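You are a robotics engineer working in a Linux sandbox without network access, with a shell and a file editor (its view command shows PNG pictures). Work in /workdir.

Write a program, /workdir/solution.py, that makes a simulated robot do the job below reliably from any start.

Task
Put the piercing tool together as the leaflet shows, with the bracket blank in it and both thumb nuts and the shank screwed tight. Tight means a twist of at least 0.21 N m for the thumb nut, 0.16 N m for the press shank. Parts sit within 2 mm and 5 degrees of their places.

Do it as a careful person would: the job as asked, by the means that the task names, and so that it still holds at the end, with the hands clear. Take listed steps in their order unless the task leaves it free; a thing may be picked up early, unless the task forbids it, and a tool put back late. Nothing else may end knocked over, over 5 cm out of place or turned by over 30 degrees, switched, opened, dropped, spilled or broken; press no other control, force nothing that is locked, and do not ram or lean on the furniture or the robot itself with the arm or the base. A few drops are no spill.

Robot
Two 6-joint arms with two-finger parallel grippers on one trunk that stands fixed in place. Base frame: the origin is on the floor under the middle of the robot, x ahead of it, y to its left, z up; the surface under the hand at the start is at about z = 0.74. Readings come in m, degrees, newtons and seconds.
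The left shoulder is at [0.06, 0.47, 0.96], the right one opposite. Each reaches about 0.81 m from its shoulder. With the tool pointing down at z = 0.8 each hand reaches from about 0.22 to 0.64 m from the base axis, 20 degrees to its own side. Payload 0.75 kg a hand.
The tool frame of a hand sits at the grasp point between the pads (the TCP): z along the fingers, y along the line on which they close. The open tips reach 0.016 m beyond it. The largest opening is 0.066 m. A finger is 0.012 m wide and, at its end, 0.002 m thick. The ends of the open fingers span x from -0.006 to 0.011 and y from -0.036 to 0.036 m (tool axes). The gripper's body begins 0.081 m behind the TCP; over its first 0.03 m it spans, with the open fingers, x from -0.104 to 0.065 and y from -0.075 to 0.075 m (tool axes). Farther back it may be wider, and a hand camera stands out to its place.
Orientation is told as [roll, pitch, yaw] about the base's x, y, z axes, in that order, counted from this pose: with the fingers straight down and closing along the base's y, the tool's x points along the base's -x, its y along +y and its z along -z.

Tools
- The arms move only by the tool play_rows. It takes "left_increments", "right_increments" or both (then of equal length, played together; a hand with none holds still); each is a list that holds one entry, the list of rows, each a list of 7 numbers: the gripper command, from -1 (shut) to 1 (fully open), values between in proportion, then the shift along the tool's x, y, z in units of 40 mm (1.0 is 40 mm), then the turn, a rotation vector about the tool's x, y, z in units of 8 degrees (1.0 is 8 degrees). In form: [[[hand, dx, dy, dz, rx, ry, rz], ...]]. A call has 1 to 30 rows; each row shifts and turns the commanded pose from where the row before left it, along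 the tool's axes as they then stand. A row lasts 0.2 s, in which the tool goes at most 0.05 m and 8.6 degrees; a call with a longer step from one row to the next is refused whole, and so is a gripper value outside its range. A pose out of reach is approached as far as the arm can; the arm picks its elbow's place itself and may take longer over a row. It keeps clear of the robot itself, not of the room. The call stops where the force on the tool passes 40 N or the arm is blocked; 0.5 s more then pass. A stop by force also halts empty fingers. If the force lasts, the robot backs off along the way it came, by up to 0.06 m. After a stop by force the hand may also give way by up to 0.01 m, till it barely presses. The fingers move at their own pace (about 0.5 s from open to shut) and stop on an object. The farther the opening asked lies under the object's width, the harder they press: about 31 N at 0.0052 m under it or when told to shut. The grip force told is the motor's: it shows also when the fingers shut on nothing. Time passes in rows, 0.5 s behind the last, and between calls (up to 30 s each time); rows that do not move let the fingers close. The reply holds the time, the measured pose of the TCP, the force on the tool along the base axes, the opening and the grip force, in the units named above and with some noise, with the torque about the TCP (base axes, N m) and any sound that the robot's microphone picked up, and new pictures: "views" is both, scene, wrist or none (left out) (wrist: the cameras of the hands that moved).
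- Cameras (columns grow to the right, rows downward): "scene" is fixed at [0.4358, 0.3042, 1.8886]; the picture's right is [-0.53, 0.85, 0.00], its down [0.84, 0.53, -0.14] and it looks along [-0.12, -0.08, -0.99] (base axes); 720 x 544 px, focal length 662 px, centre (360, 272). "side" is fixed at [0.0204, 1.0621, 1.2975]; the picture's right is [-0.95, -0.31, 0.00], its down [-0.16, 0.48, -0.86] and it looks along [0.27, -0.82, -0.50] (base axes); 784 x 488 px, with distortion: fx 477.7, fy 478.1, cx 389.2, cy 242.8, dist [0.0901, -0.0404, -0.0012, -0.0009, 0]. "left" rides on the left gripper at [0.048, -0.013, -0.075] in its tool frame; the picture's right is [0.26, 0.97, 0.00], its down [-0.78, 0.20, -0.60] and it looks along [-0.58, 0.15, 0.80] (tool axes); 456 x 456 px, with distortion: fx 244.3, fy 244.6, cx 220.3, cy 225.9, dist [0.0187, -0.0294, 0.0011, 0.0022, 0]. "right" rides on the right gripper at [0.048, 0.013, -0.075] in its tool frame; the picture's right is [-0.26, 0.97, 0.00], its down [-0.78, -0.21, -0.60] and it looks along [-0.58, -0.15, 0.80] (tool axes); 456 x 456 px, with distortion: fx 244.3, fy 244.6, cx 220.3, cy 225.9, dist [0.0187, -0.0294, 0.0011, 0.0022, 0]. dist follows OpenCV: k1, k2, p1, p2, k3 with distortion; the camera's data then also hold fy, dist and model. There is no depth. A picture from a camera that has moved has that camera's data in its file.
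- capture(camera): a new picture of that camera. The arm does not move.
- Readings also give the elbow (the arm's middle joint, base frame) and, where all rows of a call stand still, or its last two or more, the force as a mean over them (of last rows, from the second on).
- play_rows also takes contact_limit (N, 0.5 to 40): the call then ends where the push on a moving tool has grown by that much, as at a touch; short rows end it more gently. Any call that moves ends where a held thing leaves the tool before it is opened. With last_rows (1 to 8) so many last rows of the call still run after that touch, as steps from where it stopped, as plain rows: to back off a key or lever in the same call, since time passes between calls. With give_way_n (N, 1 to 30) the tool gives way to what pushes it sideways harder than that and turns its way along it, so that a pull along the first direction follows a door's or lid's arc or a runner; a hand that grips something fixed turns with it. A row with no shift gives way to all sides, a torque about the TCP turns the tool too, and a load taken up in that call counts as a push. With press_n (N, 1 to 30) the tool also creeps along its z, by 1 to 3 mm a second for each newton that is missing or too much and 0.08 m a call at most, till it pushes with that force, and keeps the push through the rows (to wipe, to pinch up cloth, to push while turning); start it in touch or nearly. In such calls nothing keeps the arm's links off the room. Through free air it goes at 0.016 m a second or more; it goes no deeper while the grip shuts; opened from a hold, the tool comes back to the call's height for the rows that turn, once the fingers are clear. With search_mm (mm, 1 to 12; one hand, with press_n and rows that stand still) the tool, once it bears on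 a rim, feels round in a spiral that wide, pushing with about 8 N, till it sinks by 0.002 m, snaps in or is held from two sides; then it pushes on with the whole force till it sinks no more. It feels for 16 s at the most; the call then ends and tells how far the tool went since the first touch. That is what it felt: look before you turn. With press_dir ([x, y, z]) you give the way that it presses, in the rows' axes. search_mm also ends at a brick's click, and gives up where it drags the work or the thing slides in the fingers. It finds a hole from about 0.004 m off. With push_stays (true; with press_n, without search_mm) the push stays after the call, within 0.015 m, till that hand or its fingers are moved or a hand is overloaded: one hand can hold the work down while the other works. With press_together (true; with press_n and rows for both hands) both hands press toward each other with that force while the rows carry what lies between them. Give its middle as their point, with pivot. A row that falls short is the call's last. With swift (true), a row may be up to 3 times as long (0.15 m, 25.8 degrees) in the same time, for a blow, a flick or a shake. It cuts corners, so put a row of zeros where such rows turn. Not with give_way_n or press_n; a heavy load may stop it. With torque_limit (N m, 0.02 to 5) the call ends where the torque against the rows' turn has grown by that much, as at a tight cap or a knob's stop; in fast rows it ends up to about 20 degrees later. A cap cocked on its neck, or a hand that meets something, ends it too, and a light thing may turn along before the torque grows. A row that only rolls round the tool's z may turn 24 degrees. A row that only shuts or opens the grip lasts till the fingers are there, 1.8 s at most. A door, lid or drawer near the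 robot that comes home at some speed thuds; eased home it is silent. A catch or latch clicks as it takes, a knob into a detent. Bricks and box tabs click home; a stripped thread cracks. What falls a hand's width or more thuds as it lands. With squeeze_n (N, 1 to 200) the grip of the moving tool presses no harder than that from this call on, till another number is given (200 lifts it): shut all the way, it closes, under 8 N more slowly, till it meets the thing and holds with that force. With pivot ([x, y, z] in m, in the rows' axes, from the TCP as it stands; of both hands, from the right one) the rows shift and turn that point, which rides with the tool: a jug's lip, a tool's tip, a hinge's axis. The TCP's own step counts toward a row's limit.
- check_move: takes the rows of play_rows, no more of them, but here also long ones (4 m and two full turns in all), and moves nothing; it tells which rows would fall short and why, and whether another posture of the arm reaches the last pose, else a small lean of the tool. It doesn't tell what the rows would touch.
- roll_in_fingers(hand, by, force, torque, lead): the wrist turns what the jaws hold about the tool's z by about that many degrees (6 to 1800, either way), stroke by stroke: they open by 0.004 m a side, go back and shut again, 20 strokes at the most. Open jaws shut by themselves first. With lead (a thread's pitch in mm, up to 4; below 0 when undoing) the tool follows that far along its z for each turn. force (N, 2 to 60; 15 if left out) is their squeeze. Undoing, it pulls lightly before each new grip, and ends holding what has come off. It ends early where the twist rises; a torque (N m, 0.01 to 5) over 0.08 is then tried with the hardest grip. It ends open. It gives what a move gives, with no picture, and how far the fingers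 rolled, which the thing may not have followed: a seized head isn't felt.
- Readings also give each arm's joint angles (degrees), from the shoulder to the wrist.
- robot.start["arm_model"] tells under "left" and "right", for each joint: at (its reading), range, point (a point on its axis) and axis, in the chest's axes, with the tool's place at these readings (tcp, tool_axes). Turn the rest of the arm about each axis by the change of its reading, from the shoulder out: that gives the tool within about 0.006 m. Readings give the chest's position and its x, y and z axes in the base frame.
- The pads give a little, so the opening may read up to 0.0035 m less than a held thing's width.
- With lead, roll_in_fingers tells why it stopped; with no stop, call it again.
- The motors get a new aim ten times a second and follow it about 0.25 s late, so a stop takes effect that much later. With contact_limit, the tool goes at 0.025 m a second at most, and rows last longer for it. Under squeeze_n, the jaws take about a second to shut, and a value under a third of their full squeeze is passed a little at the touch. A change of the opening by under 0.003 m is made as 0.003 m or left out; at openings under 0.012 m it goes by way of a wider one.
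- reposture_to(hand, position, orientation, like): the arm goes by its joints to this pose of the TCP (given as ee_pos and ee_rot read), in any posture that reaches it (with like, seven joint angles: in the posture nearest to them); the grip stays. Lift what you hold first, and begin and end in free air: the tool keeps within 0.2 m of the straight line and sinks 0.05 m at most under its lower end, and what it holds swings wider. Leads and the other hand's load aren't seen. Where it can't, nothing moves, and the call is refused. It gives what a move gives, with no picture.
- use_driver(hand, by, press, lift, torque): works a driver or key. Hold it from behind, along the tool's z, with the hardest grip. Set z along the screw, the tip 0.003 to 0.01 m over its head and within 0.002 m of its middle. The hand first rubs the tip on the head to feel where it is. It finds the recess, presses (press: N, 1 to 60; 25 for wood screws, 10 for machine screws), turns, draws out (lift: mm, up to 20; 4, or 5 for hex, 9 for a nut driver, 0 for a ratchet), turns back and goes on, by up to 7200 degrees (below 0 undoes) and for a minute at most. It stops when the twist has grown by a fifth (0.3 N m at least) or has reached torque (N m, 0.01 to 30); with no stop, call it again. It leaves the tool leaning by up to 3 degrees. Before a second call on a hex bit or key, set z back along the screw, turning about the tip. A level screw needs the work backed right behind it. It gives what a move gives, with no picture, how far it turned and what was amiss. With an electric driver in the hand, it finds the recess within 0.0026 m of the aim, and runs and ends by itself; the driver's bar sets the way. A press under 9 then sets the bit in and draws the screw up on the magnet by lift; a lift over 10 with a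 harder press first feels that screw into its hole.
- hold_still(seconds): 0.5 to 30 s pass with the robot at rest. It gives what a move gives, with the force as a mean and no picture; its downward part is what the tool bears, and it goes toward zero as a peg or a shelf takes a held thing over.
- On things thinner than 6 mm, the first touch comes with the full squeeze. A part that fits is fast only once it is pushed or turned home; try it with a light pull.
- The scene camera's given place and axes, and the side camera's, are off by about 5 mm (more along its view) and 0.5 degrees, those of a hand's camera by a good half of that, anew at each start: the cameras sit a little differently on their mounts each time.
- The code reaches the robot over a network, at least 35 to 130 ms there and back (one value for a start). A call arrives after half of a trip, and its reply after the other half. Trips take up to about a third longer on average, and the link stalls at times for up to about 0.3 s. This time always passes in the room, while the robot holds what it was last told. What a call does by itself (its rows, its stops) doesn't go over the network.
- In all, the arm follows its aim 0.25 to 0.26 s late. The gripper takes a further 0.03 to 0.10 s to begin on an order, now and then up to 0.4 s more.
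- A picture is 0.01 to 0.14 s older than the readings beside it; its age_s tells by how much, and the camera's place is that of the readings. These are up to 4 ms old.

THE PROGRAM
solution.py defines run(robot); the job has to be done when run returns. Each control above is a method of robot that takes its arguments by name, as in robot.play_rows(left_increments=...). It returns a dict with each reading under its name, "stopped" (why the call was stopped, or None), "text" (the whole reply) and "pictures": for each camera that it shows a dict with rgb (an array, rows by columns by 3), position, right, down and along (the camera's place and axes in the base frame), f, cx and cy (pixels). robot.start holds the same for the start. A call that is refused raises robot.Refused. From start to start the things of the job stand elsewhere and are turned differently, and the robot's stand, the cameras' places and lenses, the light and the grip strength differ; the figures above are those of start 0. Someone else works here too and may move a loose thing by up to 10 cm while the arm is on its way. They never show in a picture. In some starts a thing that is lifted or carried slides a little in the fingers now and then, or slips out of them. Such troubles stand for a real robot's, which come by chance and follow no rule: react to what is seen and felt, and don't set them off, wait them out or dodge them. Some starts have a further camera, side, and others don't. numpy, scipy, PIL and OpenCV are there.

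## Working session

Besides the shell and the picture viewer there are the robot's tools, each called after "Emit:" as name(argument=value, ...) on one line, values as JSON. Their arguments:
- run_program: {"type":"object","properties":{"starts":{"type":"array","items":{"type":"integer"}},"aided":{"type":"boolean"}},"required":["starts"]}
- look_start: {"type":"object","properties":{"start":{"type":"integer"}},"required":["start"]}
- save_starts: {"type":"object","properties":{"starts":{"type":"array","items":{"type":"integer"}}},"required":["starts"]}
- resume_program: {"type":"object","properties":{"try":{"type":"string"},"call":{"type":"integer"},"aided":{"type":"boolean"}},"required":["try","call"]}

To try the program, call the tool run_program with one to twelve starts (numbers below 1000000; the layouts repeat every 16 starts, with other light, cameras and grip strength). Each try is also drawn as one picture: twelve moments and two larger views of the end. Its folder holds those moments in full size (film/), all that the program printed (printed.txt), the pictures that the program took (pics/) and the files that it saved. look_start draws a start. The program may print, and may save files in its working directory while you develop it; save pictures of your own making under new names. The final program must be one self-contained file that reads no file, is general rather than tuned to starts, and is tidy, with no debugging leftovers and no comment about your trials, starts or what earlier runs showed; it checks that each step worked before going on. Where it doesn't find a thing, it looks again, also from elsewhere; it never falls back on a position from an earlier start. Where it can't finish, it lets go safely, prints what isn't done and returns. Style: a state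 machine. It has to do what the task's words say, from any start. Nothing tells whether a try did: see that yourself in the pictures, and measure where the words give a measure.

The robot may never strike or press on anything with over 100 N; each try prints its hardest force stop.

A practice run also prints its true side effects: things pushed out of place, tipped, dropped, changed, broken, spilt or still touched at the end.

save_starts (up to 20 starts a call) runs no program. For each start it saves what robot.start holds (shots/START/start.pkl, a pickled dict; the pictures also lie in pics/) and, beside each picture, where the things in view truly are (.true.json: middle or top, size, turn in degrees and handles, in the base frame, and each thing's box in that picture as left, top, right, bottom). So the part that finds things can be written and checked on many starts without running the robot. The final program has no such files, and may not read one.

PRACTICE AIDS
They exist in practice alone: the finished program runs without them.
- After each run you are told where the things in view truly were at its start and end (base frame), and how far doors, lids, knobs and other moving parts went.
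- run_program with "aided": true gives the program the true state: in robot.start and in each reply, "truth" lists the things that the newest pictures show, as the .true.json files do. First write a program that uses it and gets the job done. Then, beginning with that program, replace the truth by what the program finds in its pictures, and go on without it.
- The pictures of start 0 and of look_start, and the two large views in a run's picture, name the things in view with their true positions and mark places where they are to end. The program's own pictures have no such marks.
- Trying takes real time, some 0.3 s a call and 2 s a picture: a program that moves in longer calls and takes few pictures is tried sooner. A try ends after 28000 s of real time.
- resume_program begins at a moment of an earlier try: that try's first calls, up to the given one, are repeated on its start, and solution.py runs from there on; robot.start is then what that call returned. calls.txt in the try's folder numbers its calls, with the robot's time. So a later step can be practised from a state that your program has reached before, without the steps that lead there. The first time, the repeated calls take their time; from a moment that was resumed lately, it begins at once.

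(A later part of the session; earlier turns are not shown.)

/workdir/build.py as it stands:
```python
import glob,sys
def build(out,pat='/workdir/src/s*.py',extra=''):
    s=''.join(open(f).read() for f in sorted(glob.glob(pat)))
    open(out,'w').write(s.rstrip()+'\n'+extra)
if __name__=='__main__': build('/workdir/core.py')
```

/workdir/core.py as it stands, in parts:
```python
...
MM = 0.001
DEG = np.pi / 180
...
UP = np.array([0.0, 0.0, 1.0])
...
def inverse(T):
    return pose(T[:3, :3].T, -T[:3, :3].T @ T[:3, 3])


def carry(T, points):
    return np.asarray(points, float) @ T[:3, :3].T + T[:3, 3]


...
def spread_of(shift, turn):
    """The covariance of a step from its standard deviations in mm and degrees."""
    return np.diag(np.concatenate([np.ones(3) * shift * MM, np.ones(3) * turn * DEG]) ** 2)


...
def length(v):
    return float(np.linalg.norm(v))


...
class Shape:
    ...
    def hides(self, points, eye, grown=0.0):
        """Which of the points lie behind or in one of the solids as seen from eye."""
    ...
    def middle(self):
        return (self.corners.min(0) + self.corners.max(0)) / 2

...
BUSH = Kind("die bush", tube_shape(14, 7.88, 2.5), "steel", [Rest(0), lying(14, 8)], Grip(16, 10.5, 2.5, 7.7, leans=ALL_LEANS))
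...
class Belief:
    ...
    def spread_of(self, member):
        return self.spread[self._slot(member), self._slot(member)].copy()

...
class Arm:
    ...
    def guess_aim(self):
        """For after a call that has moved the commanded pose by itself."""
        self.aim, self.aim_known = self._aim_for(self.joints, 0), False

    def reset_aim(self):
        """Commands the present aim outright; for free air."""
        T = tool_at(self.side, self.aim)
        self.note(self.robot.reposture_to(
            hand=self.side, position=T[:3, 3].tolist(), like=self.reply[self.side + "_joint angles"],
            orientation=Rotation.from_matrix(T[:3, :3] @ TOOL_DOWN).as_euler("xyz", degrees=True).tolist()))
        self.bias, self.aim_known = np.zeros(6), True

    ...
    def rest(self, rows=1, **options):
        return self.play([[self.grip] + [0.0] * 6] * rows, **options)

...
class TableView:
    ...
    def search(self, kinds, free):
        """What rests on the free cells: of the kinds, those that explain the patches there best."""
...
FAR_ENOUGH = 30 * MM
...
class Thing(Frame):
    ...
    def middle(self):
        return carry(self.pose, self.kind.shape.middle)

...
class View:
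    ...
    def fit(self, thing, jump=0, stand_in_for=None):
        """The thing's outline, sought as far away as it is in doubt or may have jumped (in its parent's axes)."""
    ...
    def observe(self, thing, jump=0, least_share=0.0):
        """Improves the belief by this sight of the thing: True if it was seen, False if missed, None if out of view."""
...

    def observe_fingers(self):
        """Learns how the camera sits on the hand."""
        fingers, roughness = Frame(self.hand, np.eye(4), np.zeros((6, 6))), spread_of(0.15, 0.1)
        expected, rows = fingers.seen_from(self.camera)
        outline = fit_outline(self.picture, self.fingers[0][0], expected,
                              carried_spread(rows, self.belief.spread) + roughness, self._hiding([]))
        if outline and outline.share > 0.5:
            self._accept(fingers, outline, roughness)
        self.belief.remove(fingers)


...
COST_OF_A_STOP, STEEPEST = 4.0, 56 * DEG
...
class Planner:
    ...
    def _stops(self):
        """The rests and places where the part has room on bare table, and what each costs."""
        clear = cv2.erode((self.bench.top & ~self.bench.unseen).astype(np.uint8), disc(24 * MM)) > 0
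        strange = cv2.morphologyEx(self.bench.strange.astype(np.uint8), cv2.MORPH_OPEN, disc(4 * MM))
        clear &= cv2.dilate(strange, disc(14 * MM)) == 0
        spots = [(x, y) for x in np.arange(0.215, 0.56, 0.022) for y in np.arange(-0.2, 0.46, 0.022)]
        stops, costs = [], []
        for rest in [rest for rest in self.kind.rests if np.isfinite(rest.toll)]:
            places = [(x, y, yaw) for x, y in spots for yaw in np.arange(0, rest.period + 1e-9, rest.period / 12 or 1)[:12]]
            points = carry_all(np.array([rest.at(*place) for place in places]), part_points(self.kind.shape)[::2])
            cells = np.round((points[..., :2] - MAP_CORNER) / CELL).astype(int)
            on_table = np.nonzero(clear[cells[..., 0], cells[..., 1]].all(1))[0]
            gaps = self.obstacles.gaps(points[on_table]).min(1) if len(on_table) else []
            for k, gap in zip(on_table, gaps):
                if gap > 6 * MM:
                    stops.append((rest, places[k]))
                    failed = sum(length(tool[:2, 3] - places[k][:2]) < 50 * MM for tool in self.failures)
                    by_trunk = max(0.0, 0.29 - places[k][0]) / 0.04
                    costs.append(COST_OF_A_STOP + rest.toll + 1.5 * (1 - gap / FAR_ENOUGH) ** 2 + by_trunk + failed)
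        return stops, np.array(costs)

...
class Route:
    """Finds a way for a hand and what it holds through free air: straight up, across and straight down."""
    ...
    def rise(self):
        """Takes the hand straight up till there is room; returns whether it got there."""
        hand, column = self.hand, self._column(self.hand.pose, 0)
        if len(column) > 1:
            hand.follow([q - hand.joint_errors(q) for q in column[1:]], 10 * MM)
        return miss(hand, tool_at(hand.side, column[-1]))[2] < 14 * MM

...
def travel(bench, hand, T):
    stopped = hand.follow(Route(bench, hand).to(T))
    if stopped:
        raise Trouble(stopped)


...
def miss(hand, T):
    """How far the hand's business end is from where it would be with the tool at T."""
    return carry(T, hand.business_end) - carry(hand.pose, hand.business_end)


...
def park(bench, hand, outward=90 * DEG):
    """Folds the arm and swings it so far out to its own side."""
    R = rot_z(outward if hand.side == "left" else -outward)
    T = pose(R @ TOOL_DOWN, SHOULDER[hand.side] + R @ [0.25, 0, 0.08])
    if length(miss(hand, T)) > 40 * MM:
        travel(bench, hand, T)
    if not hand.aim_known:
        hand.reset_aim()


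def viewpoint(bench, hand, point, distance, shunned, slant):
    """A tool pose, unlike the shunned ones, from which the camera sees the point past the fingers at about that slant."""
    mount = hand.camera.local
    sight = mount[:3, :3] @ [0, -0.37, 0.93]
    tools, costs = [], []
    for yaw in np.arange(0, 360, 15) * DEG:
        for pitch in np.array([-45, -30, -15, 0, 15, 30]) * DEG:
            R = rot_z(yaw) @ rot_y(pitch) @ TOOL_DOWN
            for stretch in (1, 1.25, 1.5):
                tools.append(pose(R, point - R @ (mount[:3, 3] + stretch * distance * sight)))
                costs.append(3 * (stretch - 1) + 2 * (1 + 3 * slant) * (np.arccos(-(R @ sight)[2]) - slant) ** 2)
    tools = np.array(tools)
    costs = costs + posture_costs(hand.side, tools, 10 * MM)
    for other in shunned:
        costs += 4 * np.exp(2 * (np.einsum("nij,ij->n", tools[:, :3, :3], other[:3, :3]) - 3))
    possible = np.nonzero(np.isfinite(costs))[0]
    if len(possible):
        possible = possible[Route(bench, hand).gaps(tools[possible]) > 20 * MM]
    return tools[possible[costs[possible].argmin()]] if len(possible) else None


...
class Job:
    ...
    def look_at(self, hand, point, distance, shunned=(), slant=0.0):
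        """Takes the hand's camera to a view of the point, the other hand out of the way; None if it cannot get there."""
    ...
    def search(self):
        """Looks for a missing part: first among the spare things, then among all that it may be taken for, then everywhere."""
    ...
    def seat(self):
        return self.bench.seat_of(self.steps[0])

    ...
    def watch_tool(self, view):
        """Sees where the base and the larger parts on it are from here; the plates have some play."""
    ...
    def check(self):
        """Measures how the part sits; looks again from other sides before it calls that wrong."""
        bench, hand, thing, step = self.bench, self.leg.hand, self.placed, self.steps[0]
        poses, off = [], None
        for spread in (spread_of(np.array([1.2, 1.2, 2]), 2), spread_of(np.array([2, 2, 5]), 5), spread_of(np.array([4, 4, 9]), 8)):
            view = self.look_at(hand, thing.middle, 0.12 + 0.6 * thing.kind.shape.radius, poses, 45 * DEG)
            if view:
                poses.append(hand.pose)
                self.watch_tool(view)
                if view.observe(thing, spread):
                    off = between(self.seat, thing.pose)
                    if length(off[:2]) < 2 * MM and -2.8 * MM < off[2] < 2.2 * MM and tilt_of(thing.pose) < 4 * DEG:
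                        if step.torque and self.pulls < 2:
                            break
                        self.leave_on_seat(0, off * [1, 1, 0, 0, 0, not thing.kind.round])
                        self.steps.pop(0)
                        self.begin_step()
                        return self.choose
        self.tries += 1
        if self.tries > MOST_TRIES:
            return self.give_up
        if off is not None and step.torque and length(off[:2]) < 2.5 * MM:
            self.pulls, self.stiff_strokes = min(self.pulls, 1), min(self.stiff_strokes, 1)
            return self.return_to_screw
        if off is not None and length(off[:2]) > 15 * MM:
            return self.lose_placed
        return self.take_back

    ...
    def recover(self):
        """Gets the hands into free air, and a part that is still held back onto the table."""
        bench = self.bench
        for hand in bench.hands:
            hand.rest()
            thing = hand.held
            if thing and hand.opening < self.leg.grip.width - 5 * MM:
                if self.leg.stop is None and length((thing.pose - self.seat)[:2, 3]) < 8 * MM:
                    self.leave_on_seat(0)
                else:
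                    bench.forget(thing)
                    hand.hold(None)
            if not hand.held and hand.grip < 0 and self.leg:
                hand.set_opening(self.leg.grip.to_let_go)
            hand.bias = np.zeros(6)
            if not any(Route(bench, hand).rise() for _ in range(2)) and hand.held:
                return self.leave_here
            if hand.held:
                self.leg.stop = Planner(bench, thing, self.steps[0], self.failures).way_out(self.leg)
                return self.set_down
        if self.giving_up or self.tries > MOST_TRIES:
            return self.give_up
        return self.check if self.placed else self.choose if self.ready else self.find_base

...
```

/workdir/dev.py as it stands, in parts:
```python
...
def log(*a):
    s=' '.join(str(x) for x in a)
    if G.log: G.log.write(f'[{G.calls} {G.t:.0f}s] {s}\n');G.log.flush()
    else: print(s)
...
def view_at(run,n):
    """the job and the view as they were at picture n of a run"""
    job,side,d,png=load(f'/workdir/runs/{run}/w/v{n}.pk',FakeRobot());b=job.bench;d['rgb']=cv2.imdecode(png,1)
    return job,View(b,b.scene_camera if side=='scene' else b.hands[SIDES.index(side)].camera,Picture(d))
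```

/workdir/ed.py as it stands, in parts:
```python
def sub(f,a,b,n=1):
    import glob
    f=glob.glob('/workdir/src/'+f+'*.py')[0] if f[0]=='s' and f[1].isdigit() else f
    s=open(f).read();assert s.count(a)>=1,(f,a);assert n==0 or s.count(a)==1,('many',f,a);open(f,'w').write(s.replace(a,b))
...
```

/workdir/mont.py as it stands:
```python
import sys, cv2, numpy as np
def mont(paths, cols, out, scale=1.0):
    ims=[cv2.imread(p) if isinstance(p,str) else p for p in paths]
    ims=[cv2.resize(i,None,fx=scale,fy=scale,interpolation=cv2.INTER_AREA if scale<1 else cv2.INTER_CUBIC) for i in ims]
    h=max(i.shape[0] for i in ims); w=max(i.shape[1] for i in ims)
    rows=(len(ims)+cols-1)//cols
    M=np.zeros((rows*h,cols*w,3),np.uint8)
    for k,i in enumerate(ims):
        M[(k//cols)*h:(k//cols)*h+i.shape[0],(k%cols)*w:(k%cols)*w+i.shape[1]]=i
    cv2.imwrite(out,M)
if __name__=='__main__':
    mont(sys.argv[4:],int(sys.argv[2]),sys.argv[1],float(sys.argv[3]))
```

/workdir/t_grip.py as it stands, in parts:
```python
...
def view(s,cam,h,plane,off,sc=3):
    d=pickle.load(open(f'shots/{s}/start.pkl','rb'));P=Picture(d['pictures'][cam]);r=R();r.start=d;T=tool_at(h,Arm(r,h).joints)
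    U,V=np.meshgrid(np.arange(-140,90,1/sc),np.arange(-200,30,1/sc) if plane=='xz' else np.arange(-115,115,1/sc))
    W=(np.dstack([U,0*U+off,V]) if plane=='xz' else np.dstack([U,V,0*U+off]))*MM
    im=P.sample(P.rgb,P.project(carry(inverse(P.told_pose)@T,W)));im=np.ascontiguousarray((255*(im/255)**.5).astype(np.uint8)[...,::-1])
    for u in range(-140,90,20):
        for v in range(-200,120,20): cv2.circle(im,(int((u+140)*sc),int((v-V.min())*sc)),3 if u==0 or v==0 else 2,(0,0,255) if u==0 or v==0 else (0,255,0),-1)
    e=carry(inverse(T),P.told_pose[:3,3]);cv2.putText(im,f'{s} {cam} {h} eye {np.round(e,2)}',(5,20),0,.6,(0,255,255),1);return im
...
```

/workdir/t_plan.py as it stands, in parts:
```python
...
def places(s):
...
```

```bash
cd /workdir && cat dev.py && cat t_d.py && cat ed.py mk.py && cat src/s44_belief.py | sed -n 1,95p
```

```text
"""development wrapper: logs, overlays, checkpoints"""
import sys,os,pickle,time,traceback,io,glob
sys.path.insert(0,'/workdir')
import core
from core import *
np.set_printoptions(precision=1,suppress=True,linewidth=200)
U=np.array([1e3]*3+[1/DEG]*3)
class G: calls=0; t=0; log=None; views=[]; n=0; job=None; truth=None; rec=[]
def log(*a):
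    s=' '.join(str(x) for x in a)
    if G.log: G.log.write(f'[{G.calls} {G.t:.0f}s] {s}\n');G.log.flush()
    else: print(s)
class Proxy:
    def __init__(s,r): s._r=r;s.start=r.start;s.Refused=r.Refused
    def __getattr__(s,n):
        f=getattr(s._r,n)
        def g(**k):
            G.calls+=1;o=f(**k);G.t=o.get('t',G.t)
            ex=[l for l in o['text'].split('\n') if not l.startswith(('t:','left_','right_','chest','left joints','right joints')) and l.strip()]
            ex=[l for l in ex if 'as much as was asked' not in l and 'stops so far' not in l]
            if ex and n!='capture': log('   reply',n,ex)
            if o.get('truth'): G.truth=o['truth']
            return o
        return g
CONST={}
def consts():
    for k in core.KINDS:
        CONST['k'+k.name]=k
        for i,g in enumerate(k.grips+[k.ends]):
            if g: CONST[f'g{k.name}{i}']=g
        for i,r in enumerate(k.rests): CONST[f'r{k.name}{i}']=r
    for i,s in enumerate(core.STEPS): CONST[f's{i}']=s
consts();IDS={id(v):k for k,v in CONST.items()}
class Pk(pickle.Pickler):
    def persistent_id(s,o):
        if isinstance(o,Proxy) or getattr(o,'is_robot',0) is True: return 'robot'
        if isinstance(o,dict) and 'text' in o and 'stopped' in o: return 'reply'
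        if isinstance(o,np.ndarray) and o.shape==MAP_SIZE and o.dtype==bool: return ('m',np.packbits(o).tobytes())
        return IDS.get(id(o))
def save(o,f):
    import zlib;b=io.BytesIO();Pk(b).dump(o);open(f,'wb').write(zlib.compress(b.getvalue(),1))
def load(f,robot=None):
    import zlib
    class Un(pickle.Unpickler):
        def persistent_load(s,p):
            if isinstance(p,tuple): return np.unpackbits(np.frombuffer(p[1],np.uint8))[:MAP_SIZE[0]*MAP_SIZE[1]].reshape(MAP_SIZE)>0
            return robot if p=='robot' else getattr(robot,'start',None) if p=='reply' else CONST[p]
    return Un(io.BytesIO(zlib.decompress(open(f,'rb').read()))).load()
def wrap(owner,name):
    def deco(g):
        f=getattr(owner,name);setattr(owner,name,lambda *a,**k:g(f,*a,**k))
    return deco
@wrap(Picture,'__init__')
def _(f,p,d):
    f(p,d);p.data={k:v for k,v in d.items() if k!='rgb'}
@wrap(View,'__init__')
def _(f,v,*a):
    f(v,*a);v.id=G.calls;v.marks=[];flush();G.views=[v]
    if G.log and G.job: save((G.job,v.hand.side if v.hand else 'scene',v.picture.data,cv2.imencode('.png',v.picture.rgb.astype(np.uint8))[1]),f'w/v{v.id}.pk')
def overlay(v):
    a=cv2.resize(v.picture.rgb[:,:,::-1].astype(np.uint8),None,fx=2,fy=2,interpolation=cv2.INTER_CUBIC)
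    a=cv2.LUT(a,(255*(np.arange(256)/255)**.75).astype(np.uint8))
    for o in v.marks:
        for p,fd in zip(o.pixels,o.found):
            x,y=np.round(2*p+.5).astype(int)
            if 0<=x<a.shape[1]-1 and 0<=y<a.shape[0]-1: a[y:y+2,x:x+2]=(0,255,0) if fd>.4 else (0,0,255)
    cv2.putText(a,str(v.id),(8,30),0,1,(0,255,255),2);return a
def flush():
    for v in G.views:
        if G.log: cv2.imwrite(f'w/o{v.id}.jpg',overlay(v),[cv2.IMWRITE_JPEG_QUALITY,92])
    G.views=[]
@wrap(View,'fit')
def _(f,v,thing,*a,**k):
    o=f(v,thing,*a,**k);v.last=o;v.first=getattr(v,'first',None) or o;return o
@wrap(View,'_accept')
def _(f,v,fr,o,r):
    v.taken=o;f(v,fr,o,r)
@wrap(View,'observe')
def _(f,v,thing,*a,**k):
    E=thing.seen_from(v.camera)[0];v.first=v.taken=None;r=f(v,thing,*a,**k);o=v.taken or v.first
    if o:
        v.marks.append(o);R=(v.hand.pose[:3,:3].T if isinstance(thing.parent,Hand) else np.eye(3))@v.camera.pose[:3,:3]
        log(f'   see{v.id} {thing.kind.name} {r} {o.share:.2f} n{o.spans.sum():.0f} d{length(o.deviation):.1f}'+' JUMP'*bool(o.jumped),axes_change(R)@between(E,o.pose)*U)
    return r
def tname(t):
    x,y,a=t.place;return f"{t.kind.name.replace('piercing ','').replace('brass ','').replace('thumb ','').replace('wooden ','').replace('bracket ','').replace('press ','')}{'/'*t.kind.rests.index(t.rest)}({x*1e3:.0f},{y*1e3:.0f}"+(f",{a/DEG:.0f})" if t.rest.period else ")")
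@wrap(Bench,'survey')
def _(f,b,v,*a,**k):
    old=list(b.things);t0=time.process_time();r=f(b,v,*a,**k)
    log(f'   survey{v.id} {time.process_time()-t0:.1f}s +',' '.join(tname(t) for t in b.things if t not in old),'-',' '.join(tname(t) for t in old if t not in b.things));return r
@wrap(Planner,'_cheapest_leg')
def _(f,p,*a,**k):
    l=f(p,*a,**k)
    log(f'   plan {tname(p.thing)}',l and f"{l.hand.side} {'' if l.grip is p.kind.grip else 'OTHER '}{'SKEW '*bool(l.skew)}lean {np.arctan2(-l.grasp[0,2],-l.grasp[2,2])/DEG:.0f} cost {l.cost:.1f} stop {l.stop and (p.kind.rests.index(l.stop[0]),np.array(l.stop[1])*[1e3,1e3,1/DEG])}");return l
@wrap(Arm,'follow')
def _(f,h,path,*a,**k):
    q0=h.joints;r=f(h,path,*a,**k);T=tool_at(h.side,path[-1]);d=length(T[:3,3]-tool_at(h.side,q0)[:3,3])
    G.rec.append(dict(call=G.calls,side=h.side,q0=q0,goal=path[-1],q=h.joints,aim=h.aim,bias=h.bias.copy(),heading=h.heading,k=k,a=a,r=r,f=h.force))
    log(f'   move {h.side[0]} {d*1e3:.1f} off',between(T,h.read_pose)*U,'F',h.force,'b',h.bias/DEG,*k.values(),r[:18] if r else '');return r
@wrap(Arm,'set_opening')
def _(f,h,o,**k):
    r=f(h,o,**k);log(f'   grip {h.side[0]} {o*1e3:.1f} -> {h.opening*1e3:.1f}',h.reply[h.side+'_grasp_force'],k or '');return r
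@wrap(Job,'swing_to')
def _(f,j,a):
    a0=j.angle;r=f(j,a);h=j.leg.hand;e=h.pose[:3,:3].T@miss(h,j.tool_on_screw(a))*1e3
    log(f'   roll {(a-a0)/DEG:.0f} -> {a/DEG:.0f} tw {h.twist:.2f} o {h.opening*1e3:.1f}',e,r or '');return r
@wrap(Arm,'rest')
def _(f,h,rows=1,**k):
    r=f(h,rows,**k)
    if rows==3: log(f'   mean {h.twist:.2f}')
    return r
@wrap(Job,'begin_step')
def _(f,j):
    t=getattr(j,'placed',None)
    if t and j.steps is not None:
        s=STEPS[len(STEPS)-len(j.steps)-1];S=j.bench.fitted(s.host).pose@s.seat
        log(f'DONE {s.name} tries {j.tries} misses {len(j.misses)} strokes {j.strokes}',between(S,t.pose)[:3]*1e3,f'tilt {tilt_of(t.pose)/DEG:.1f}')
    f(j)
@wrap(Job,'watch_held')
def _(f,j,v):
    r=f(j,v);t=v.hand.held
    if G.truth:
        T=G.truth['things'] if isinstance(G.truth,dict) else G.truth
        c=[x for x in T if x['name']==t.kind.name and length(t.middle-x['centre'])<.04]
        ref=[(x,o) for x in T for o in j.bench.things if o.parent is j.bench.first(BASE) and o.kind in(PUNCH_PLATE,TOP_PLATE) and x['name']==o.kind.name]
        if c: log('   truth tilt',c[0]['tilt'],f'mine {tilt_of(t.pose)/DEG:.1f} err',(t.middle-c[0]['centre'])*1e3,*[('ref',(o.middle-x['centre'])*1e3) for x,o in ref[:1]])
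    return r
@wrap(Bench,'note_touch')
def _(f,b,t,h,g):
    log(f'   touch {t.kind.name} {g*1e3:.1f}');f(b,t,h,g)
G.drop=None;G.state='';G.dropped=[];G.watch=None
@wrap(Arm,'follow')
def _(f,h,path,*a,**k):
    j=G.job
    if G.drop and h.held and G.state in('bring','set_down') and not a and len(j.steps) not in G.dropped:
        G.dropped.append(len(j.steps));rng,p,lo=G.drop
        if rng.random()<(p(j) if callable(p) else p):
            plan=h._rows_along(h._timed(path,36*MM))[:30];n=int(len(plan)*(lo+(1-lo)*rng.random()));rows=[list(r[0]) for r in plan[:n+3]]
            for r in rows[n:]: r[0]=float(min(1,2*(h.opening+.014)/WIDEST-1))
            h.play(rows);h.aim=plan[len(rows)-1][1];G.watch=h.held.kind.name
            at=carry(inverse(j.bench.first(BASE).pose),carry(tool_at(h.side,plan[min(n,len(plan)-1)][2])@h.held.local,h.held.kind.shape.middle))
            log('DROP',G.watch,f'row {n}/{len(plan)}',at*1e3);h.rest(2);h.set_opening(0);return 'dropped'
    return f(h,path,*a,**k)
@wrap(Bench,'look_from_above')
def _(f,b):
    v=f(b)
    if G.watch and G.truth:
        T=G.truth['things'] if isinstance(G.truth,dict) else G.truth;B=inverse(b.first(BASE).pose)
        log('LANDED',G.watch,*[f"{carry(B,np.array(x['centre']))*1e3} t{x.get('tilt',0):.0f}" for x in T if x['name']==G.watch]);G.watch=None
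    return v
def _print(*a):
    log('PRINT',*a)
    if 'dropped' not in str(a): print(f'[{G.calls}]',' '.join(map(str,a))[:70])
core.print=_print
def go(robot,resume=None,until=None,first=None,hook=None,drop=None):
    if drop: G.drop=(np.random.default_rng(int(abs(robot.start['pictures']['scene']['rgb'].astype(int).sum()))),*drop)
    os.makedirs('w',exist_ok=True);G.log=open('log.txt','w');R=Proxy(robot)
    if resume:
        job,name,G.calls=load(resume,R);name=first or name
        for k,v in dict(ready=True,early_carries=0,giving_up=False,searches=0,strokes=0,pulls=0,stiff_strokes=0,angle=0,failures=[],misses=[],placed=None).items(): job.__dict__.setdefault(k,v)
        for h in job.bench.hands:
            if h.side+'_joint angles' in robot.start: h.note(robot.start)
    else: job,name=Job(R),'find_base'
    G.job=job;state=getattr(job,name)
    if hook: hook(job)
    try:
        while state:
            G.state=name=state.__name__;save((job,name,G.calls),f'w/c{G.calls}_{name}.pk')
            log('STATE',name,job.steps[0].name if job.steps else '',f'cpu {time.process_time():.0f}')
            if until and until(job,name): break
            state=job.advance(state) if hasattr(job,'advance') else state()
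    except Exception as e:
        log('EXC',traceback.format_exc());print('EXC',repr(e)[:200],traceback.format_exc().split('\n')[-4].strip()[:90])
    finally:
        flush();pickle.dump(G.rec,open('rec.pkl','wb'))
        print('end',name,job.steps[0].name if job.steps else 'ALL',f'calls {G.calls} t {G.t:.0f} cpu {time.process_time():.0f}')

class FakeRobot:
    is_robot=True;start=None
def view_at(run,n):
    """the job and the view as they were at picture n of a run"""
    job,side,d,png=load(f'/workdir/runs/{run}/w/v{n}.pk',FakeRobot());b=job.bench;d['rgb']=cv2.imdecode(png,1)
    return job,View(b,b.scene_camera if side=='scene' else b.hands[SIDES.index(side)].camera,Picture(d))
from dev import *
from mont import mont
def scenes(run):
    import re
    L=open(f'runs/{run}/log.txt').read().split('\n');out=[]
    for i,l in enumerate(L):
        if 'STATE choose' in l:
            for m in L[i+1:i+12]:
                r=re.search(r'survey(\d+)',m)
                if r: out.append(int(r.group(1)));break
    return out
def pair(run,n):
    S=scenes(run);return max(s for s in S if s<n),min(s for s in S if s>n)
if __name__=='__main__':
  I=[]
  import re
  n18=[int(l[1:].split()[0]) for l in open('runs/027_start18/log.txt') if 'PRINT Trouble' in l];print(n18)
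  for run,n in (('038_start64',102),('038_start64',277),('038_start69',252),('038_start67',128),('027_start18',n18[-1])):
    a,b=pair(run,n);j,va=view_at(run,a);j,vb=view_at(run,b)
    A,B=(np.log(cv2.GaussianBlur(v.picture.rgb,(0,0),0.8)+8) for v in(va,vb));d=B-A;print(run,a,b,np.median(d,(0,1))*100,np.percentile(np.abs(d).max(2),[50,90,99])*100)
    d=np.abs(d-np.median(d,(0,1))).max(2)
    c=vb.picture.project(carry(inverse(vb.camera.pose),j.bench.first(BASE).middle)[None])[0].astype(int);s=np.s_[max(c[1]-75,0):c[1]+75,max(c[0]-100,0):c[0]+100]
    I.append(np.vstack([vb.picture.rgb[s][...,::-1],np.dstack([np.clip(d[s]*500,0,255)]*3)]).astype(np.uint8))
  mont(I,5,'v/a.png',1.5)
def sub(f,a,b,n=1):
    import glob
    f=glob.glob('/workdir/src/'+f+'*.py')[0] if f[0]=='s' and f[1].isdigit() else f
    s=open(f).read();assert s.count(a)>=1,(f,a);assert n==0 or s.count(a)==1,('many',f,a);open(f,'w').write(s.replace(a,b))
def between_marks(f,a,b,new):
    import glob
    f=glob.glob('/workdir/src/'+f+'*.py')[0] if f[0]=='s' and f[1].isdigit() else f
    s=open(f).read();i=s.index(a);j=s.index(b,i+1) if b else len(s);open(f,'w').write(s[:i]+new+s[j:])
import sys,build
build.build('/workdir/core.py')
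open('/workdir/solution.py','w').write("import os\nos.environ['OPENBLAS_NUM_THREADS']='1'\nimport sys; sys.path.insert(0,'/workdir')\nfrom dev import *\n"+(sys.argv[2]+'\n' if len(sys.argv)>2 else '')+"def run(robot):\n    go(robot,"+(sys.argv[1] if len(sys.argv)>1 else '')+")\n")
# ------------------------------------------------------------------ what is believed about poses

class Belief:
    """A Kalman filter over the arms' errors, the cameras' mounts and the things' poses."""

    def __init__(self):
        self.members = []
        self.spread = np.zeros((0, 0))

    def _slot(self, member):
        start = sum(other.size for other in self.members[:self.members.index(member)])
        return slice(start, start + member.size)

    def add(self, member, spread):
        self.members.append(member)
        self.spread = linalg.block_diag(self.spread, spread)

    def remove(self, member):
        slot = self._slot(member)
        self.spread = np.delete(np.delete(self.spread, slot, 0), slot, 1)
        self.members.remove(member)

    def spread_of(self, member):
        return self.spread[self._slot(member), self._slot(member)].copy()

    def rows_of(self, member):
        return np.eye(member.size, len(self.spread), self._slot(member).start)

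    def redefine(self, member, rows, noise):
        """From now on the member's error is what rows make of all errors, with some noise."""
        slot, shared = self._slot(member), rows @ self.spread
        self.spread[slot], self.spread[:, slot] = shared, shared.T
        self.spread[slot, slot] = shared @ rows.T + noise

    def update(self, rows, information, pull):
        shared = self.spread @ rows.T
        gain = shared @ np.linalg.inv(np.eye(len(rows)) + information @ rows @ shared)
        self.spread -= gain @ information @ shared.T
        self.spread = (self.spread + self.spread.T) / 2
        step = gain @ pull
        for member in self.members:
            member.correct(step[self._slot(member)])


class Room:
    """The robot's base frame."""

    def __init__(self, belief):
        self.belief, self.pose = belief, np.eye(4)

    def rows(self):
        return np.zeros((6, len(self.belief.spread)))


class Frame:
    """A pose that is fixed to a parent; rows() tells how it depends on the belief's errors."""
    size = 6

    def __init__(self, parent, local, spread):
        self.belief, self.parent, self.local = parent.belief, parent, local
        self.belief.add(self, spread)

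    @property
    def pose(self):
        return self.parent.pose @ self.local

    def rows(self):
        R = self.parent.pose[:3, :3]
        return lever(R @ self.local[:3, 3]) @ self.parent.rows() + axes_change(R) @ self.belief.rows_of(self)

    def correct(self, step):
        self.local = nudged(self.local, step)

    def seen_from(self, other):
        T, C = self.pose, other.pose
        return inverse(C) @ T, axes_change(C[:3, :3].T) @ (self.rows() - lever(T[:3, 3] - C[:3, 3]) @ other.rows())

    def attach(self, parent):
        """Keeps its pose and goes with another parent from now on."""
        local, rows = self.seen_from(parent)
        self.belief.redefine(self, rows, 0)
        self.parent, self.local = parent, local

    def put(self, parent, local, spread):
        self.belief.redefine(self, 0 * self.belief.rows_of(self), spread)
        self.parent, self.local = parent, local

    def loosen(self, spread):
        self.belief.redefine(self, self.belief.rows_of(self), spread)
```

```bash
cd /workdir && cp -r src src_bak_039 && cat > e2.py <<'EOF'
from ed import *
# 1 aim
sub('s70','''    if length(miss(hand, T)) > 40 * MM:
        travel(bench, hand, T)
    if not hand.aim_known:
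        hand.reset_aim()
''','''    away = length(miss(hand, T)) > 40 * MM
    if away:
        travel(bench, hand, T)
    if away or not hand.aim_known:
        hand.reset_aim()
''')
sub('s80','''            if not any(Route(bench, hand).rise() for _ in range(2)) and hand.held:
                return self.leave_here
''','''            if any(Route(bench, hand).rise() for _ in range(2)):
                hand.guess_aim()
                hand.reset_aim()
            elif hand.held:
                return self.leave_here
''')
# 2 bore
sub('s70','''    for other in shunned:
''','''    eyes = tools[:, :3] @ mount[:, 3]
    costs += 5 * np.any([thing.kind.shape.hides(carry(inverse(thing.pose), eyes), carry(inverse(thing.pose), point), 2 * MM)
                         for thing in bench.things], 0)
    for other in shunned:
''')
sub('s60','''    def observe_fingers(self):''','''    def shows_bore(self, bush):
        """Whether a bush's bore is seen; its rim alone looks like that of its empty seat."""
        outline = self.fit(bush)
        return bool(outline) and outline.found[np.linalg.norm(outline.points[:, :2], axis=1) < 3 * MM].sum() > 6

    def observe_fingers(self):''')
sub('s80','''            view = self.look_at(hand, thing.middle, 0.12 + 0.6 * thing.kind.shape.radius, poses, 45 * DEG)
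''','''            view = self.look_at(hand, thing.middle + 10 * MM * UP * is_bush, 0.12 + 0.6 * thing.kind.shape.radius, poses, 45 * DEG)
''')
sub('s80','''        poses, off = [], None
''','''        poses, off, is_bush = [], None, thing.kind is BUSH
''')
sub('s80','''                if view.observe(thing, spread):
''','''                if view.observe(thing, spread) and (not is_bush or view.shows_bore(thing)):
''')
# 3 carry distance
sub('s65','''                    costs.append(COST_OF_A_STOP + rest.toll + 1.5 * (1 - gap / FAR_ENOUGH) ** 2 + by_trunk + failed)
''','''                    way = length(self.thing.middle[:2] - places[k][:2]) / 0.3
                    costs.append(COST_OF_A_STOP + rest.toll + 1.5 * (1 - gap / FAR_ENOUGH) ** 2 + by_trunk + failed + way)
''')
EOF
python e2.py && python build.py && cat > t_x.py <<'EOF'
from dev import *
import re,glob
from mont import mont
I=[]
for d in sorted(glob.glob('runs/03[2-8]_start*')):
    run=d.split('/')[1]
    if not os.path.exists(d+'/log.txt'): continue
    st='';out=[]
    for l in open(d+'/log.txt'):
        if 'STATE' in l: st=l
        r=re.search(r'see(\d+) die bush True',l)
        if r and 'STATE check' in st and os.path.exists(f'{d}/w/v{r.group(1)}.pk'):
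            j,v=view_at(run,int(r.group(1)));j.watch_tool(v);t=j.placed
            v.observe(t,spread_of(np.array([1.2,1.2,2]),2));o=v.fit(t);b=np.linalg.norm(o.points[:,:2],axis=1)<3e-3
            out.append(f'{r.group(1)}:{o.found[b].sum():.1f}/{b.sum()}')
    print(run,*out)
EOF
python t_x.py
```

```text
   see0 base True 0.86 n1373 d0.5 [ 0.3  0.1 -0.1  0.1  0.1 -0.1]
   see0 die plate True 0.64 n1937 d1.8 [ 0.1 -0.   0.3  0.1 -0.2  0. ]
   see0 die bush True 0.88 n90 d0.5 [-0.6 -0.4 -0.1  0.1 -0.3 -0. ]
   see0 base True 0.89 n1345 d0.8 [-0.2  0.2 -0.4  0.  -0.1  0. ]
   see0 die plate True 0.67 n1994 d1.2 [-0.  -0.1  0.3 -0.1  0.1 -0. ]
   see0 die bush True 0.79 n88 d0.6 [ 0.4  0.  -0.   0.7  0.7  0. ]
032_start21 93:12.3/14 133:9.7/14
   see0 base True 0.86 n1434 d1.6 [-1.  -0.3 -0.6  0.1  0.4  0.1]
   see0 die plate True 0.62 n1984 d2.6 [ 0.2  0.1  0.6  0.  -0.3  0.1]
   see0 die bush True 0.79 n87 d0.9 [-0.2 -0.4 -0.5 -0.6 -1.5 -0. ]
   see0 base True 0.85 n1402 d1.3 [ 0.2 -0.2  0.3 -0.2 -0.2 -0.1]
   see0 die plate True 0.61 n1926 d1.4 [-0.  -0.2  0.4 -0.  -0.   0.1]
   see0 die bush True 0.77 n90 d0.7 [ 0.3 -0.  -0.5 -1.3  0.3 -0. ]
032_start22 102:9.5/14 170:9.9/14
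   see0 base True 0.73 n1501 d0.8 [-0.  -0.   0.5  0.1  0.  -0.1]
   see0 die plate True 0.58 n2234 d1.3 [ 0.   0.   0.2 -0.1 -0.1  0.2]
   see0 die bush True 0.80 n96 d0.9 [ 0.1 -0.4 -0.6  0.3 -1.5 -0. ]
   see0 base True 0.72 n1437 d1.3 [-0.1 -0.4  0.5 -0.3  0.1 -0. ]
   see0 die plate True 0.60 n2260 d1.2 [ 0.2  0.1  0.1  0.1 -0.1 -0.1]
   see0 die bush True 0.78 n95 d0.6 [ 0.5  0.3 -0.3  0.3  0.9 -0. ]
032_start24 136:9.1/14 224:9.3/14
   see0 base True 0.83 n1402 d0.9 [0.4 0.1 0.3 0.1 0.  0. ]
   see0 die plate True 0.68 n2212 d1.3 [-0.2  0.2 -0.  -0.  -0.2  0.2]
   see0 die bush True 0.86 n95 d0.4 [-0.4 -0.1 -0.1 -0.3 -0.4  0. ]
   see0 base True 0.87 n1345 d0.6 [-0.4  0.   0.1 -0.1  0.1 -0. ]
   see0 die plate True 0.68 n2219 d1.3 [ 0.1  0.1 -0.1 -0.  -0.1  0.3]
   see0 die bush True 0.87 n97 d0.5 [ 0.1  0.2 -0.4  0.9  0.2 -0. ]
032_start25 119:11.8/14 160:12.8/14
   see0 base True 0.85 n1310 d0.8 [-0.   0.4 -0.2  0.2 -0.   0. ]
   see0 die plate True 0.67 n2224 d1.7 [-0.2 -0.   0.1 -0.1 -0.2  0.2]
   see0 die bush True 0.85 n99 d0.5 [ 0.2 -0.4  0.1  0.2 -0.7 -0. ]
   see0 base True 0.80 n1332 d1.0 [ 0.1 -0.7  0.3 -0.2  0.  -0. ]
   see0 die plate True 0.66 n2225 d0.8 [ 0.2  0.   0.   0.  -0.   0.1]
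   see0 die bush True 0.86 n100 d0.5 [-0.3  0.1  0.8  0.   0.4 -0. ]
032_start32 139:12.7/14 190:12.5/14
   see0 base True 0.81 n1417 d0.7 [ 0.3  0.5 -0.2  0.  -0.1  0.1]
   see0 die plate True 0.59 n2234 d1.2 [-0.1  0.   0.2 -0.  -0.1  0.1]
   see0 die bush True 0.86 n95 d0.6 [-0.7  0.2 -0.3 -0.3 -0.5  0. ]
   see0 base True 0.83 n1372 d1.2 [-0.7 -0.5  0.3 -0.1  0.2 -0.1]
   see0 die plate True 0.66 n2242 d1.7 [ 0.2  0.2 -0.1 -0.  -0.2  0.2]
   see0 die bush True 0.85 n98 d0.3 [ 0.1  0.2 -0.1  0.4  0.4 -0. ]
032_start44 106:11.1/14 138:12.8/14
   see0 base True 0.91 n1248 d0.6 [-0.2 -0.  -0.3  0.1 -0.  -0.1]
   see0 die plate True 0.69 n1881 d1.9 [0.1 0.1 0.2 0.3 0.1 0.1]
   see0 die bush True 0.88 n92 d0.5 [ 0.3 -0.5  0.2 -0.4  0.5 -0. ]
   see0 base True 0.82 n1446 d0.8 [ 0.3  0.4 -0.  -0.  -0.2  0.1]
   see0 die plate True 0.59 n1915 d2.0 [-0.  -0.1  0.6 -0.1  0.1  0.1]
   see0 die bush True 0.85 n92 d0.9 [-0.5  0.2  0.1 -0.8  1.4 -0. ]
032_start46 104:12.3/14 168:11.7/14
   see0 base True 0.85 n1952 d1.8 [ 1.1 -0.8 -0.8 -0.1 -0.3 -0.2]
   see0 die plate True 0.76 n1849 d2.6 [ 0.3  0.1  0.5  0.1 -0.2 -0.1]
   see0 die bush True 0.86 n106 d0.5 [ 0.5  0.3  0.6  0.4 -0.2  0. ]
   see0 base True 0.78 n1358 d1.3 [ 0.4 -0.4 -0.2 -0.2 -0.2 -0.2]
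   see0 die plate True 0.68 n2273 d4.2 [ 0.1 -0.3  0.8  0.1 -0.4  0.1]
   see0 die bush True 0.75 n100 d0.4 [ 0.4 -0.  -0.1  0.   0.4 -0. ]
032_start50 371:11.8/14 444:9.3/14
034_start44
035_start22
   see0 base True 0.89 n1252 d1.3 [ 0.2 -0.1 -0.4 -0.2  0.2  0.1]
   see0 die plate True 0.67 n2003 d2.9 [ 0.1  0.   0.4  0.1 -0.4 -0.1]
   see0 die bush True 0.88 n89 d0.6 [-0.7 -0.3 -0.1 -0.4 -0.6  0. ]
   see0 base True 0.89 n1296 d0.8 [-0.1  0.2 -0.4  0.1  0.   0.1]
   see0 die plate True 0.67 n1932 d1.1 [-0.1 -0.   0.3 -0.1 -0.  -0. ]
   see0 die bush True 0.80 n88 d0.8 [-0.5 -0.1 -0.2 -0.9  1.   0. ]
037_start49 95:11.4/14 145:10.9/14
   see0 base True 0.88 n1275 d1.2 [-0.2  0.  -0.3 -0.1  0.2  0.1]
   see0 die plate True 0.69 n1952 d3.4 [-0.1  0.1  0.4  0.1 -0.4 -0.3]
   see0 die bush True 0.91 n90 d0.8 [-0.9 -0.3 -0.   0.2 -0.7  0. ]
   see0 base True 0.83 n1416 d0.5 [-0.3 -0.   0.1 -0.1 -0.   0. ]
   see0 die plate True 0.64 n2007 d1.0 [-0.1 -0.1  0.1 -0.   0.1  0.2]
   see0 die bush True 0.89 n91 d0.5 [0.  0.1 0.4 0.5 0.7 0. ]
037_start52 96:13.3/14 142:13.2/14
   see0 base True 0.85 n1372 d0.7 [0.5 0.2 0.1 0.1 0.  0.1]
   see0 die plate True 0.67 n2045 d2.0 [-0.1  0.1  0.1  0.1 -0.3 -0.1]
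   see0 die bush True 0.85 n89 d0.7 [-0.6 -0.   0.1 -0.9 -0.7 -0. ]
   see0 base True 0.85 n1397 d0.5 [-0.  -0.1 -0.1  0.  -0.1 -0. ]
   see0 die plate True 0.67 n1999 d1.4 [ 0.  -0.1  0.3 -0.1  0.1 -0.1]
   see0 die bush True 0.87 n88 d0.4 [ 0.1  0.2 -0.5 -0.2  0.6 -0. ]
037_start55 152:11.0/14 192:12.3/14
   see0 base True 0.76 n1466 d1.0 [ 0.4  0.2  0.2  0.2 -0.1  0. ]
   see0 die plate True 0.58 n2211 d0.9 [-0.1  0.1  0.1 -0.1 -0.1  0.1]
   see0 die bush True 0.81 n95 d0.8 [-0.3 -0.2 -0.9  0.1 -1.2 -0. ]
   see0 base True 0.82 n1333 d1.0 [-0.   0.8 -0.1 -0.   0.   0.1]
   see0 die plate True 0.63 n2246 d1.3 [ 0.1  0.1  0.   0.  -0.2  0.1]
   see0 die bush True 0.81 n94 d0.5 [ 0.5  0.1 -0.1  0.6  0.5  0. ]
037_start58 217:10.4/14 265:9.9/14
   see0 base True 0.87 n1327 d0.5 [ 0.1  0.4 -0.  -0.  -0.   0.1]
   see0 die plate True 0.69 n1983 d2.0 [-0.   0.   0.2  0.1 -0.2 -0.1]
   see0 die bush True 0.93 n89 d0.5 [-0.3 -0.3 -0.4 -0.4 -0.7  0. ]
   see0 base True 0.87 n1277 d1.1 [-0.5 -0.4  0.4 -0.1  0.2 -0.1]
   see0 die plate True 0.68 n2237 d1.4 [ 0.3  0.3 -0.3  0.  -0.1 -0. ]
   see0 die bush True 0.84 n101 d0.5 [-0.4  0.4  0.6 -0.2  0.2 -0. ]
037_start59 115:13.4/14 150:12.0/14
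   see0 base True 0.86 n1416 d0.7 [0.1 0.1 0.  0.1 0.1 0.1]
   see0 die plate True 0.63 n1942 d2.5 [ 0.   0.1  0.3 -0.  -0.3  0.1]
   see0 die bush True 0.89 n89 d0.6 [-0.6 -0.1 -0.5 -0.5 -0.7  0. ]
   see0 base True 0.91 n1344 d0.8 [-0.4 -0.  -0.3 -0.  -0.1 -0.1]
   see0 die plate True 0.66 n1927 d1.3 [ 0.  -0.1  0.3 -0.1  0.  -0.1]
   see0 die bush True 0.86 n90 d0.5 [ 0.5  0.  -0.2  0.5  0.5  0. ]
037_start60 126:12.7/14 208:12.0/14
   see0 base True 0.82 n1413 d0.4 [-0.3 -0.1 -0.1  0.   0.1 -0. ]
   see0 die plate True 0.64 n2224 d1.4 [-0.2 -0.   0.2 -0.1 -0.2  0.1]
   see0 die bush True 0.92 n94 d0.6 [-0.7  0.   0.  -0.2 -0.5  0. ]
   see0 base True 0.86 n1230 d1.1 [ 0.2 -0.2  0.  -0.1 -0.2  0. ]
   see0 die plate True 0.68 n1955 d1.3 [ 0.1 -0.2  0.3 -0.1  0.1 -0.1]
   see0 die bush True 0.88 n92 d0.5 [ 0.3  0.2  0.1  0.3  0.7 -0. ]
037_start61 122:12.8/14 163:13.2/14
   see0 base True 0.84 n1373 d1.2 [-0.5 -0.7 -0.5 -0.2  0.2  0.1]
   see0 die plate True 0.56 n2013 d2.8 [ 0.1  0.6  0.8  0.1 -0.2 -0.1]
   see0 die bush True 0.74 n88 d0.8 [-0.4  0.1 -0.7  1.  -1.  -0. ]
   see0 base True 0.84 n1487 d1.5 [ 0.3  0.3  0.3 -0.2 -0.2 -0.2]
   see0 die plate True 0.59 n1970 d1.4 [-0.  -0.2  0.3 -0.1 -0.1  0.1]
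   see0 die bush True 0.81 n91 d0.7 [ 0.2  0.3 -0.7 -1.2  0.4  0. ]
037_start63 112:8.4/14 160:9.6/14
   see0 base True 0.78 n1352 d0.9 [-0.5 -0.2 -0.1 -0.   0.2 -0. ]
   see0 die plate True 0.60 n2000 d1.9 [ 0.2  0.   0.3  0.1 -0.3 -0. ]
   see0 die bush True 0.72 n93 d1.6 [ 0.7  0.5  0.7 -0.7  2.9  0. ]
   see0 base True 0.84 n1225 d0.5 [ 0.2  0.  -0.1 -0.1 -0.1  0. ]
   see0 die plate True 0.56 n2014 d1.1 [ 0.   0.1  0.   0.1 -0.1 -0.1]
   see0 die bush False 0.40 n100 d2.1 JUMP [-0.4  1.5  3.6 -0.7 -0.1 -0. ]
   see0 base True 0.86 n1334 d0.9 [ 0.4 -0.2  0.2 -0.1 -0.1  0.1]
   see0 die plate True 0.66 n1955 d1.8 [-0.  -0.3  0.5 -0.1 -0.  -0.1]
   see0 die bush True 0.82 n86 d0.8 [ 0.6 -0.2 -0.3  1.2  0.7  0. ]
038_start64 110:5.2/14 140:3.2/11 197:9.4/14
   see0 base True 0.85 n1323 d1.2 [-0.2 -0.3 -0.2  0.   0.3  0.1]
   see0 die plate True 0.67 n2042 d3.2 [ 0.   0.1  0.3  0.1 -0.4  0. ]
   see0 die bush True 0.85 n89 d0.6 [-0.4 -0.2 -0.2 -0.7 -0.6  0. ]
   see0 base True 0.88 n1354 d0.6 [ 0.  -0.3 -0.3 -0.1 -0.   0.1]
   see0 die plate True 0.69 n1964 d1.1 [ 0.  -0.1  0.2 -0.1  0.1 -0.1]
   see0 die bush True 0.73 n92 d1.9 [-1.  -0.7  1.8  1.8 -2.4  0. ]
038_start65 122:10.5/14 219:6.1/14
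   see0 base True 0.88 n1034 d0.6 [ 0.4 -0.1 -0.2  0.   0.  -0.1]
   see0 die plate True 0.82 n1618 d2.5 [ 0.   0.1  0.3  0.1 -0.3  0. ]
   see0 die bush True 0.64 n69 d1.1 [ 0.9  0.3  1.7 -0.3 -0.4 -0. ]
038_start67 140:4.2/11
   see0 base True 0.89 n1306 d0.7 [ 0.5 -0.1 -0.1  0.   0.  -0. ]
   see0 die plate True 0.63 n1955 d1.8 [ 0.   0.1  0.3 -0.  -0.2  0.2]
   see0 die bush True 0.85 n88 d0.5 [-0.1 -0.  -0.6  0.3 -0.8 -0. ]
   see0 base True 0.83 n1216 d1.2 [-0.4 -0.2  0.4 -0.2  0.1 -0.1]
   see0 die plate True 0.63 n2199 d2.0 [ 0.3  0.1 -0.3  0.1 -0.2  0.1]
   see0 die bush True 0.85 n99 d0.4 [0.1 0.3 0.3 0.2 0.6 0. ]
038_start69 142:12.4/14 237:12.1/14
   see0 base True 0.87 n1337 d0.9 [-0.1  0.   0.1 -0.1  0.2  0.1]
   see0 die plate True 0.66 n1990 d4.3 [-0.5  0.9  0.4  0.1 -0.4 -0.5]
   see0 die bush True 0.90 n85 d1.1 [-1.4  0.3 -0.1 -0.3 -0.7 -0. ]
   see0 base True 0.84 n1313 d1.2 [-0.  -0.   0.1 -0.1 -0.3  0. ]
   see0 die plate True 0.68 n2016 d1.5 [-0.1 -0.   0.3 -0.1  0.1 -0. ]
   see0 die bush True 0.86 n91 d0.5 [-0.2  0.3  0.1 -0.9  0.2 -0. ]
038_start71 163:12.0/14 255:12.0/14
   see0 base True 0.88 n1414 d0.7 [-0.4 -0.3 -0.2 -0.   0.2  0.1]
   see0 die plate True 0.65 n2040 d2.4 [ 0.1  0.4  0.4  0.1 -0.2  0.1]
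   see0 die bush True 0.78 n90 d0.7 [-0.3 -0.1 -0.2 -0.8 -1.   0. ]
   see0 base True 0.86 n1444 d0.5 [ 0.1  0.2 -0.  -0.  -0.1 -0.1]
   see0 die plate True 0.63 n1939 d1.5 [ 0.  -0.1  0.3 -0.1 -0.1  0.1]
   see0 die bush True 0.78 n88 d0.7 [-0.3 -0.  -0.4 -0.9  1.  -0. ]
038_start73 125:8.5/14 252:9.5/14
```

```bash
cd /workdir && cat m.py | head -20; python m.py 4 1.6 runs/038_start65/w/o219.jpg:330,150,580,400 runs/038_start65/w/o122.jpg:330,150,580,400 runs/038_start64/w/o110.jpg:330,150,580,400 runs/038_start67/w/o140.jpg:330,150,580,400; grep -n "LANDED\|DROP\|DONE\|PRINT" runs/038_start65/log.txt | cut -c1-150 | head -12
```

```text
import sys,cv2,os
from mont import mont
# m.py cols scale item[:x0,y0,x1,y1] ...
if os.path.exists('v/a.png'): os.remove('v/a.png')
I=[]
for a in sys.argv[3:]:
    p,_,b=a.partition(':');i=cv2.imread(p if '.' in p else f'v/e{p}.png')
    if b: x0,y0,x1,y1=map(int,b.split(','));i=i[y0:y1,x0:x1]
    I.append(i)
mont(I,int(sys.argv[1]),'v/a.png',float(sys.argv[2]))
60:[47 145s] DROP die plate row 2/30 [-168.3 -133.4  103.5]
62:[49 147s] PRINT Trouble: dropped
67:[54 155s] LANDED die plate [-168.7 -136.8   19. ] t0
127:[95 218s] DONE die plate tries 3 misses 0 strokes 0 [ 0.5 -0.5  0. ] tilt 0.0
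177:[122 262s] DONE die bush on the right tries 1 misses 0 strokes 0 [-0.5 -0.1  0. ] tilt 0.1
223:[153 314s] DROP die bush row 11/22 [-180.9   -5.   130.6]
225:[155 316s] PRINT Trouble: dropped
230:[160 324s] LANDED die bush [-257.5   42.2    8. ] t90 [43.4  4.1 25.1] t0
324:[219 425s] DONE die bush on the left tries 6 misses 0 strokes 0 [-1.  -0.2  0. ] tilt 0.1
379:[253 476s] DONE bracket blank tries 1 misses 0 strokes 0 [ 0.5 -0.2  0. ] tilt 0.1
404:[269 507s] DROP brass spacer row 6/11 [ 57.7 -28.  167.6]
406:[271 509s] PRINT Trouble: dropped
```

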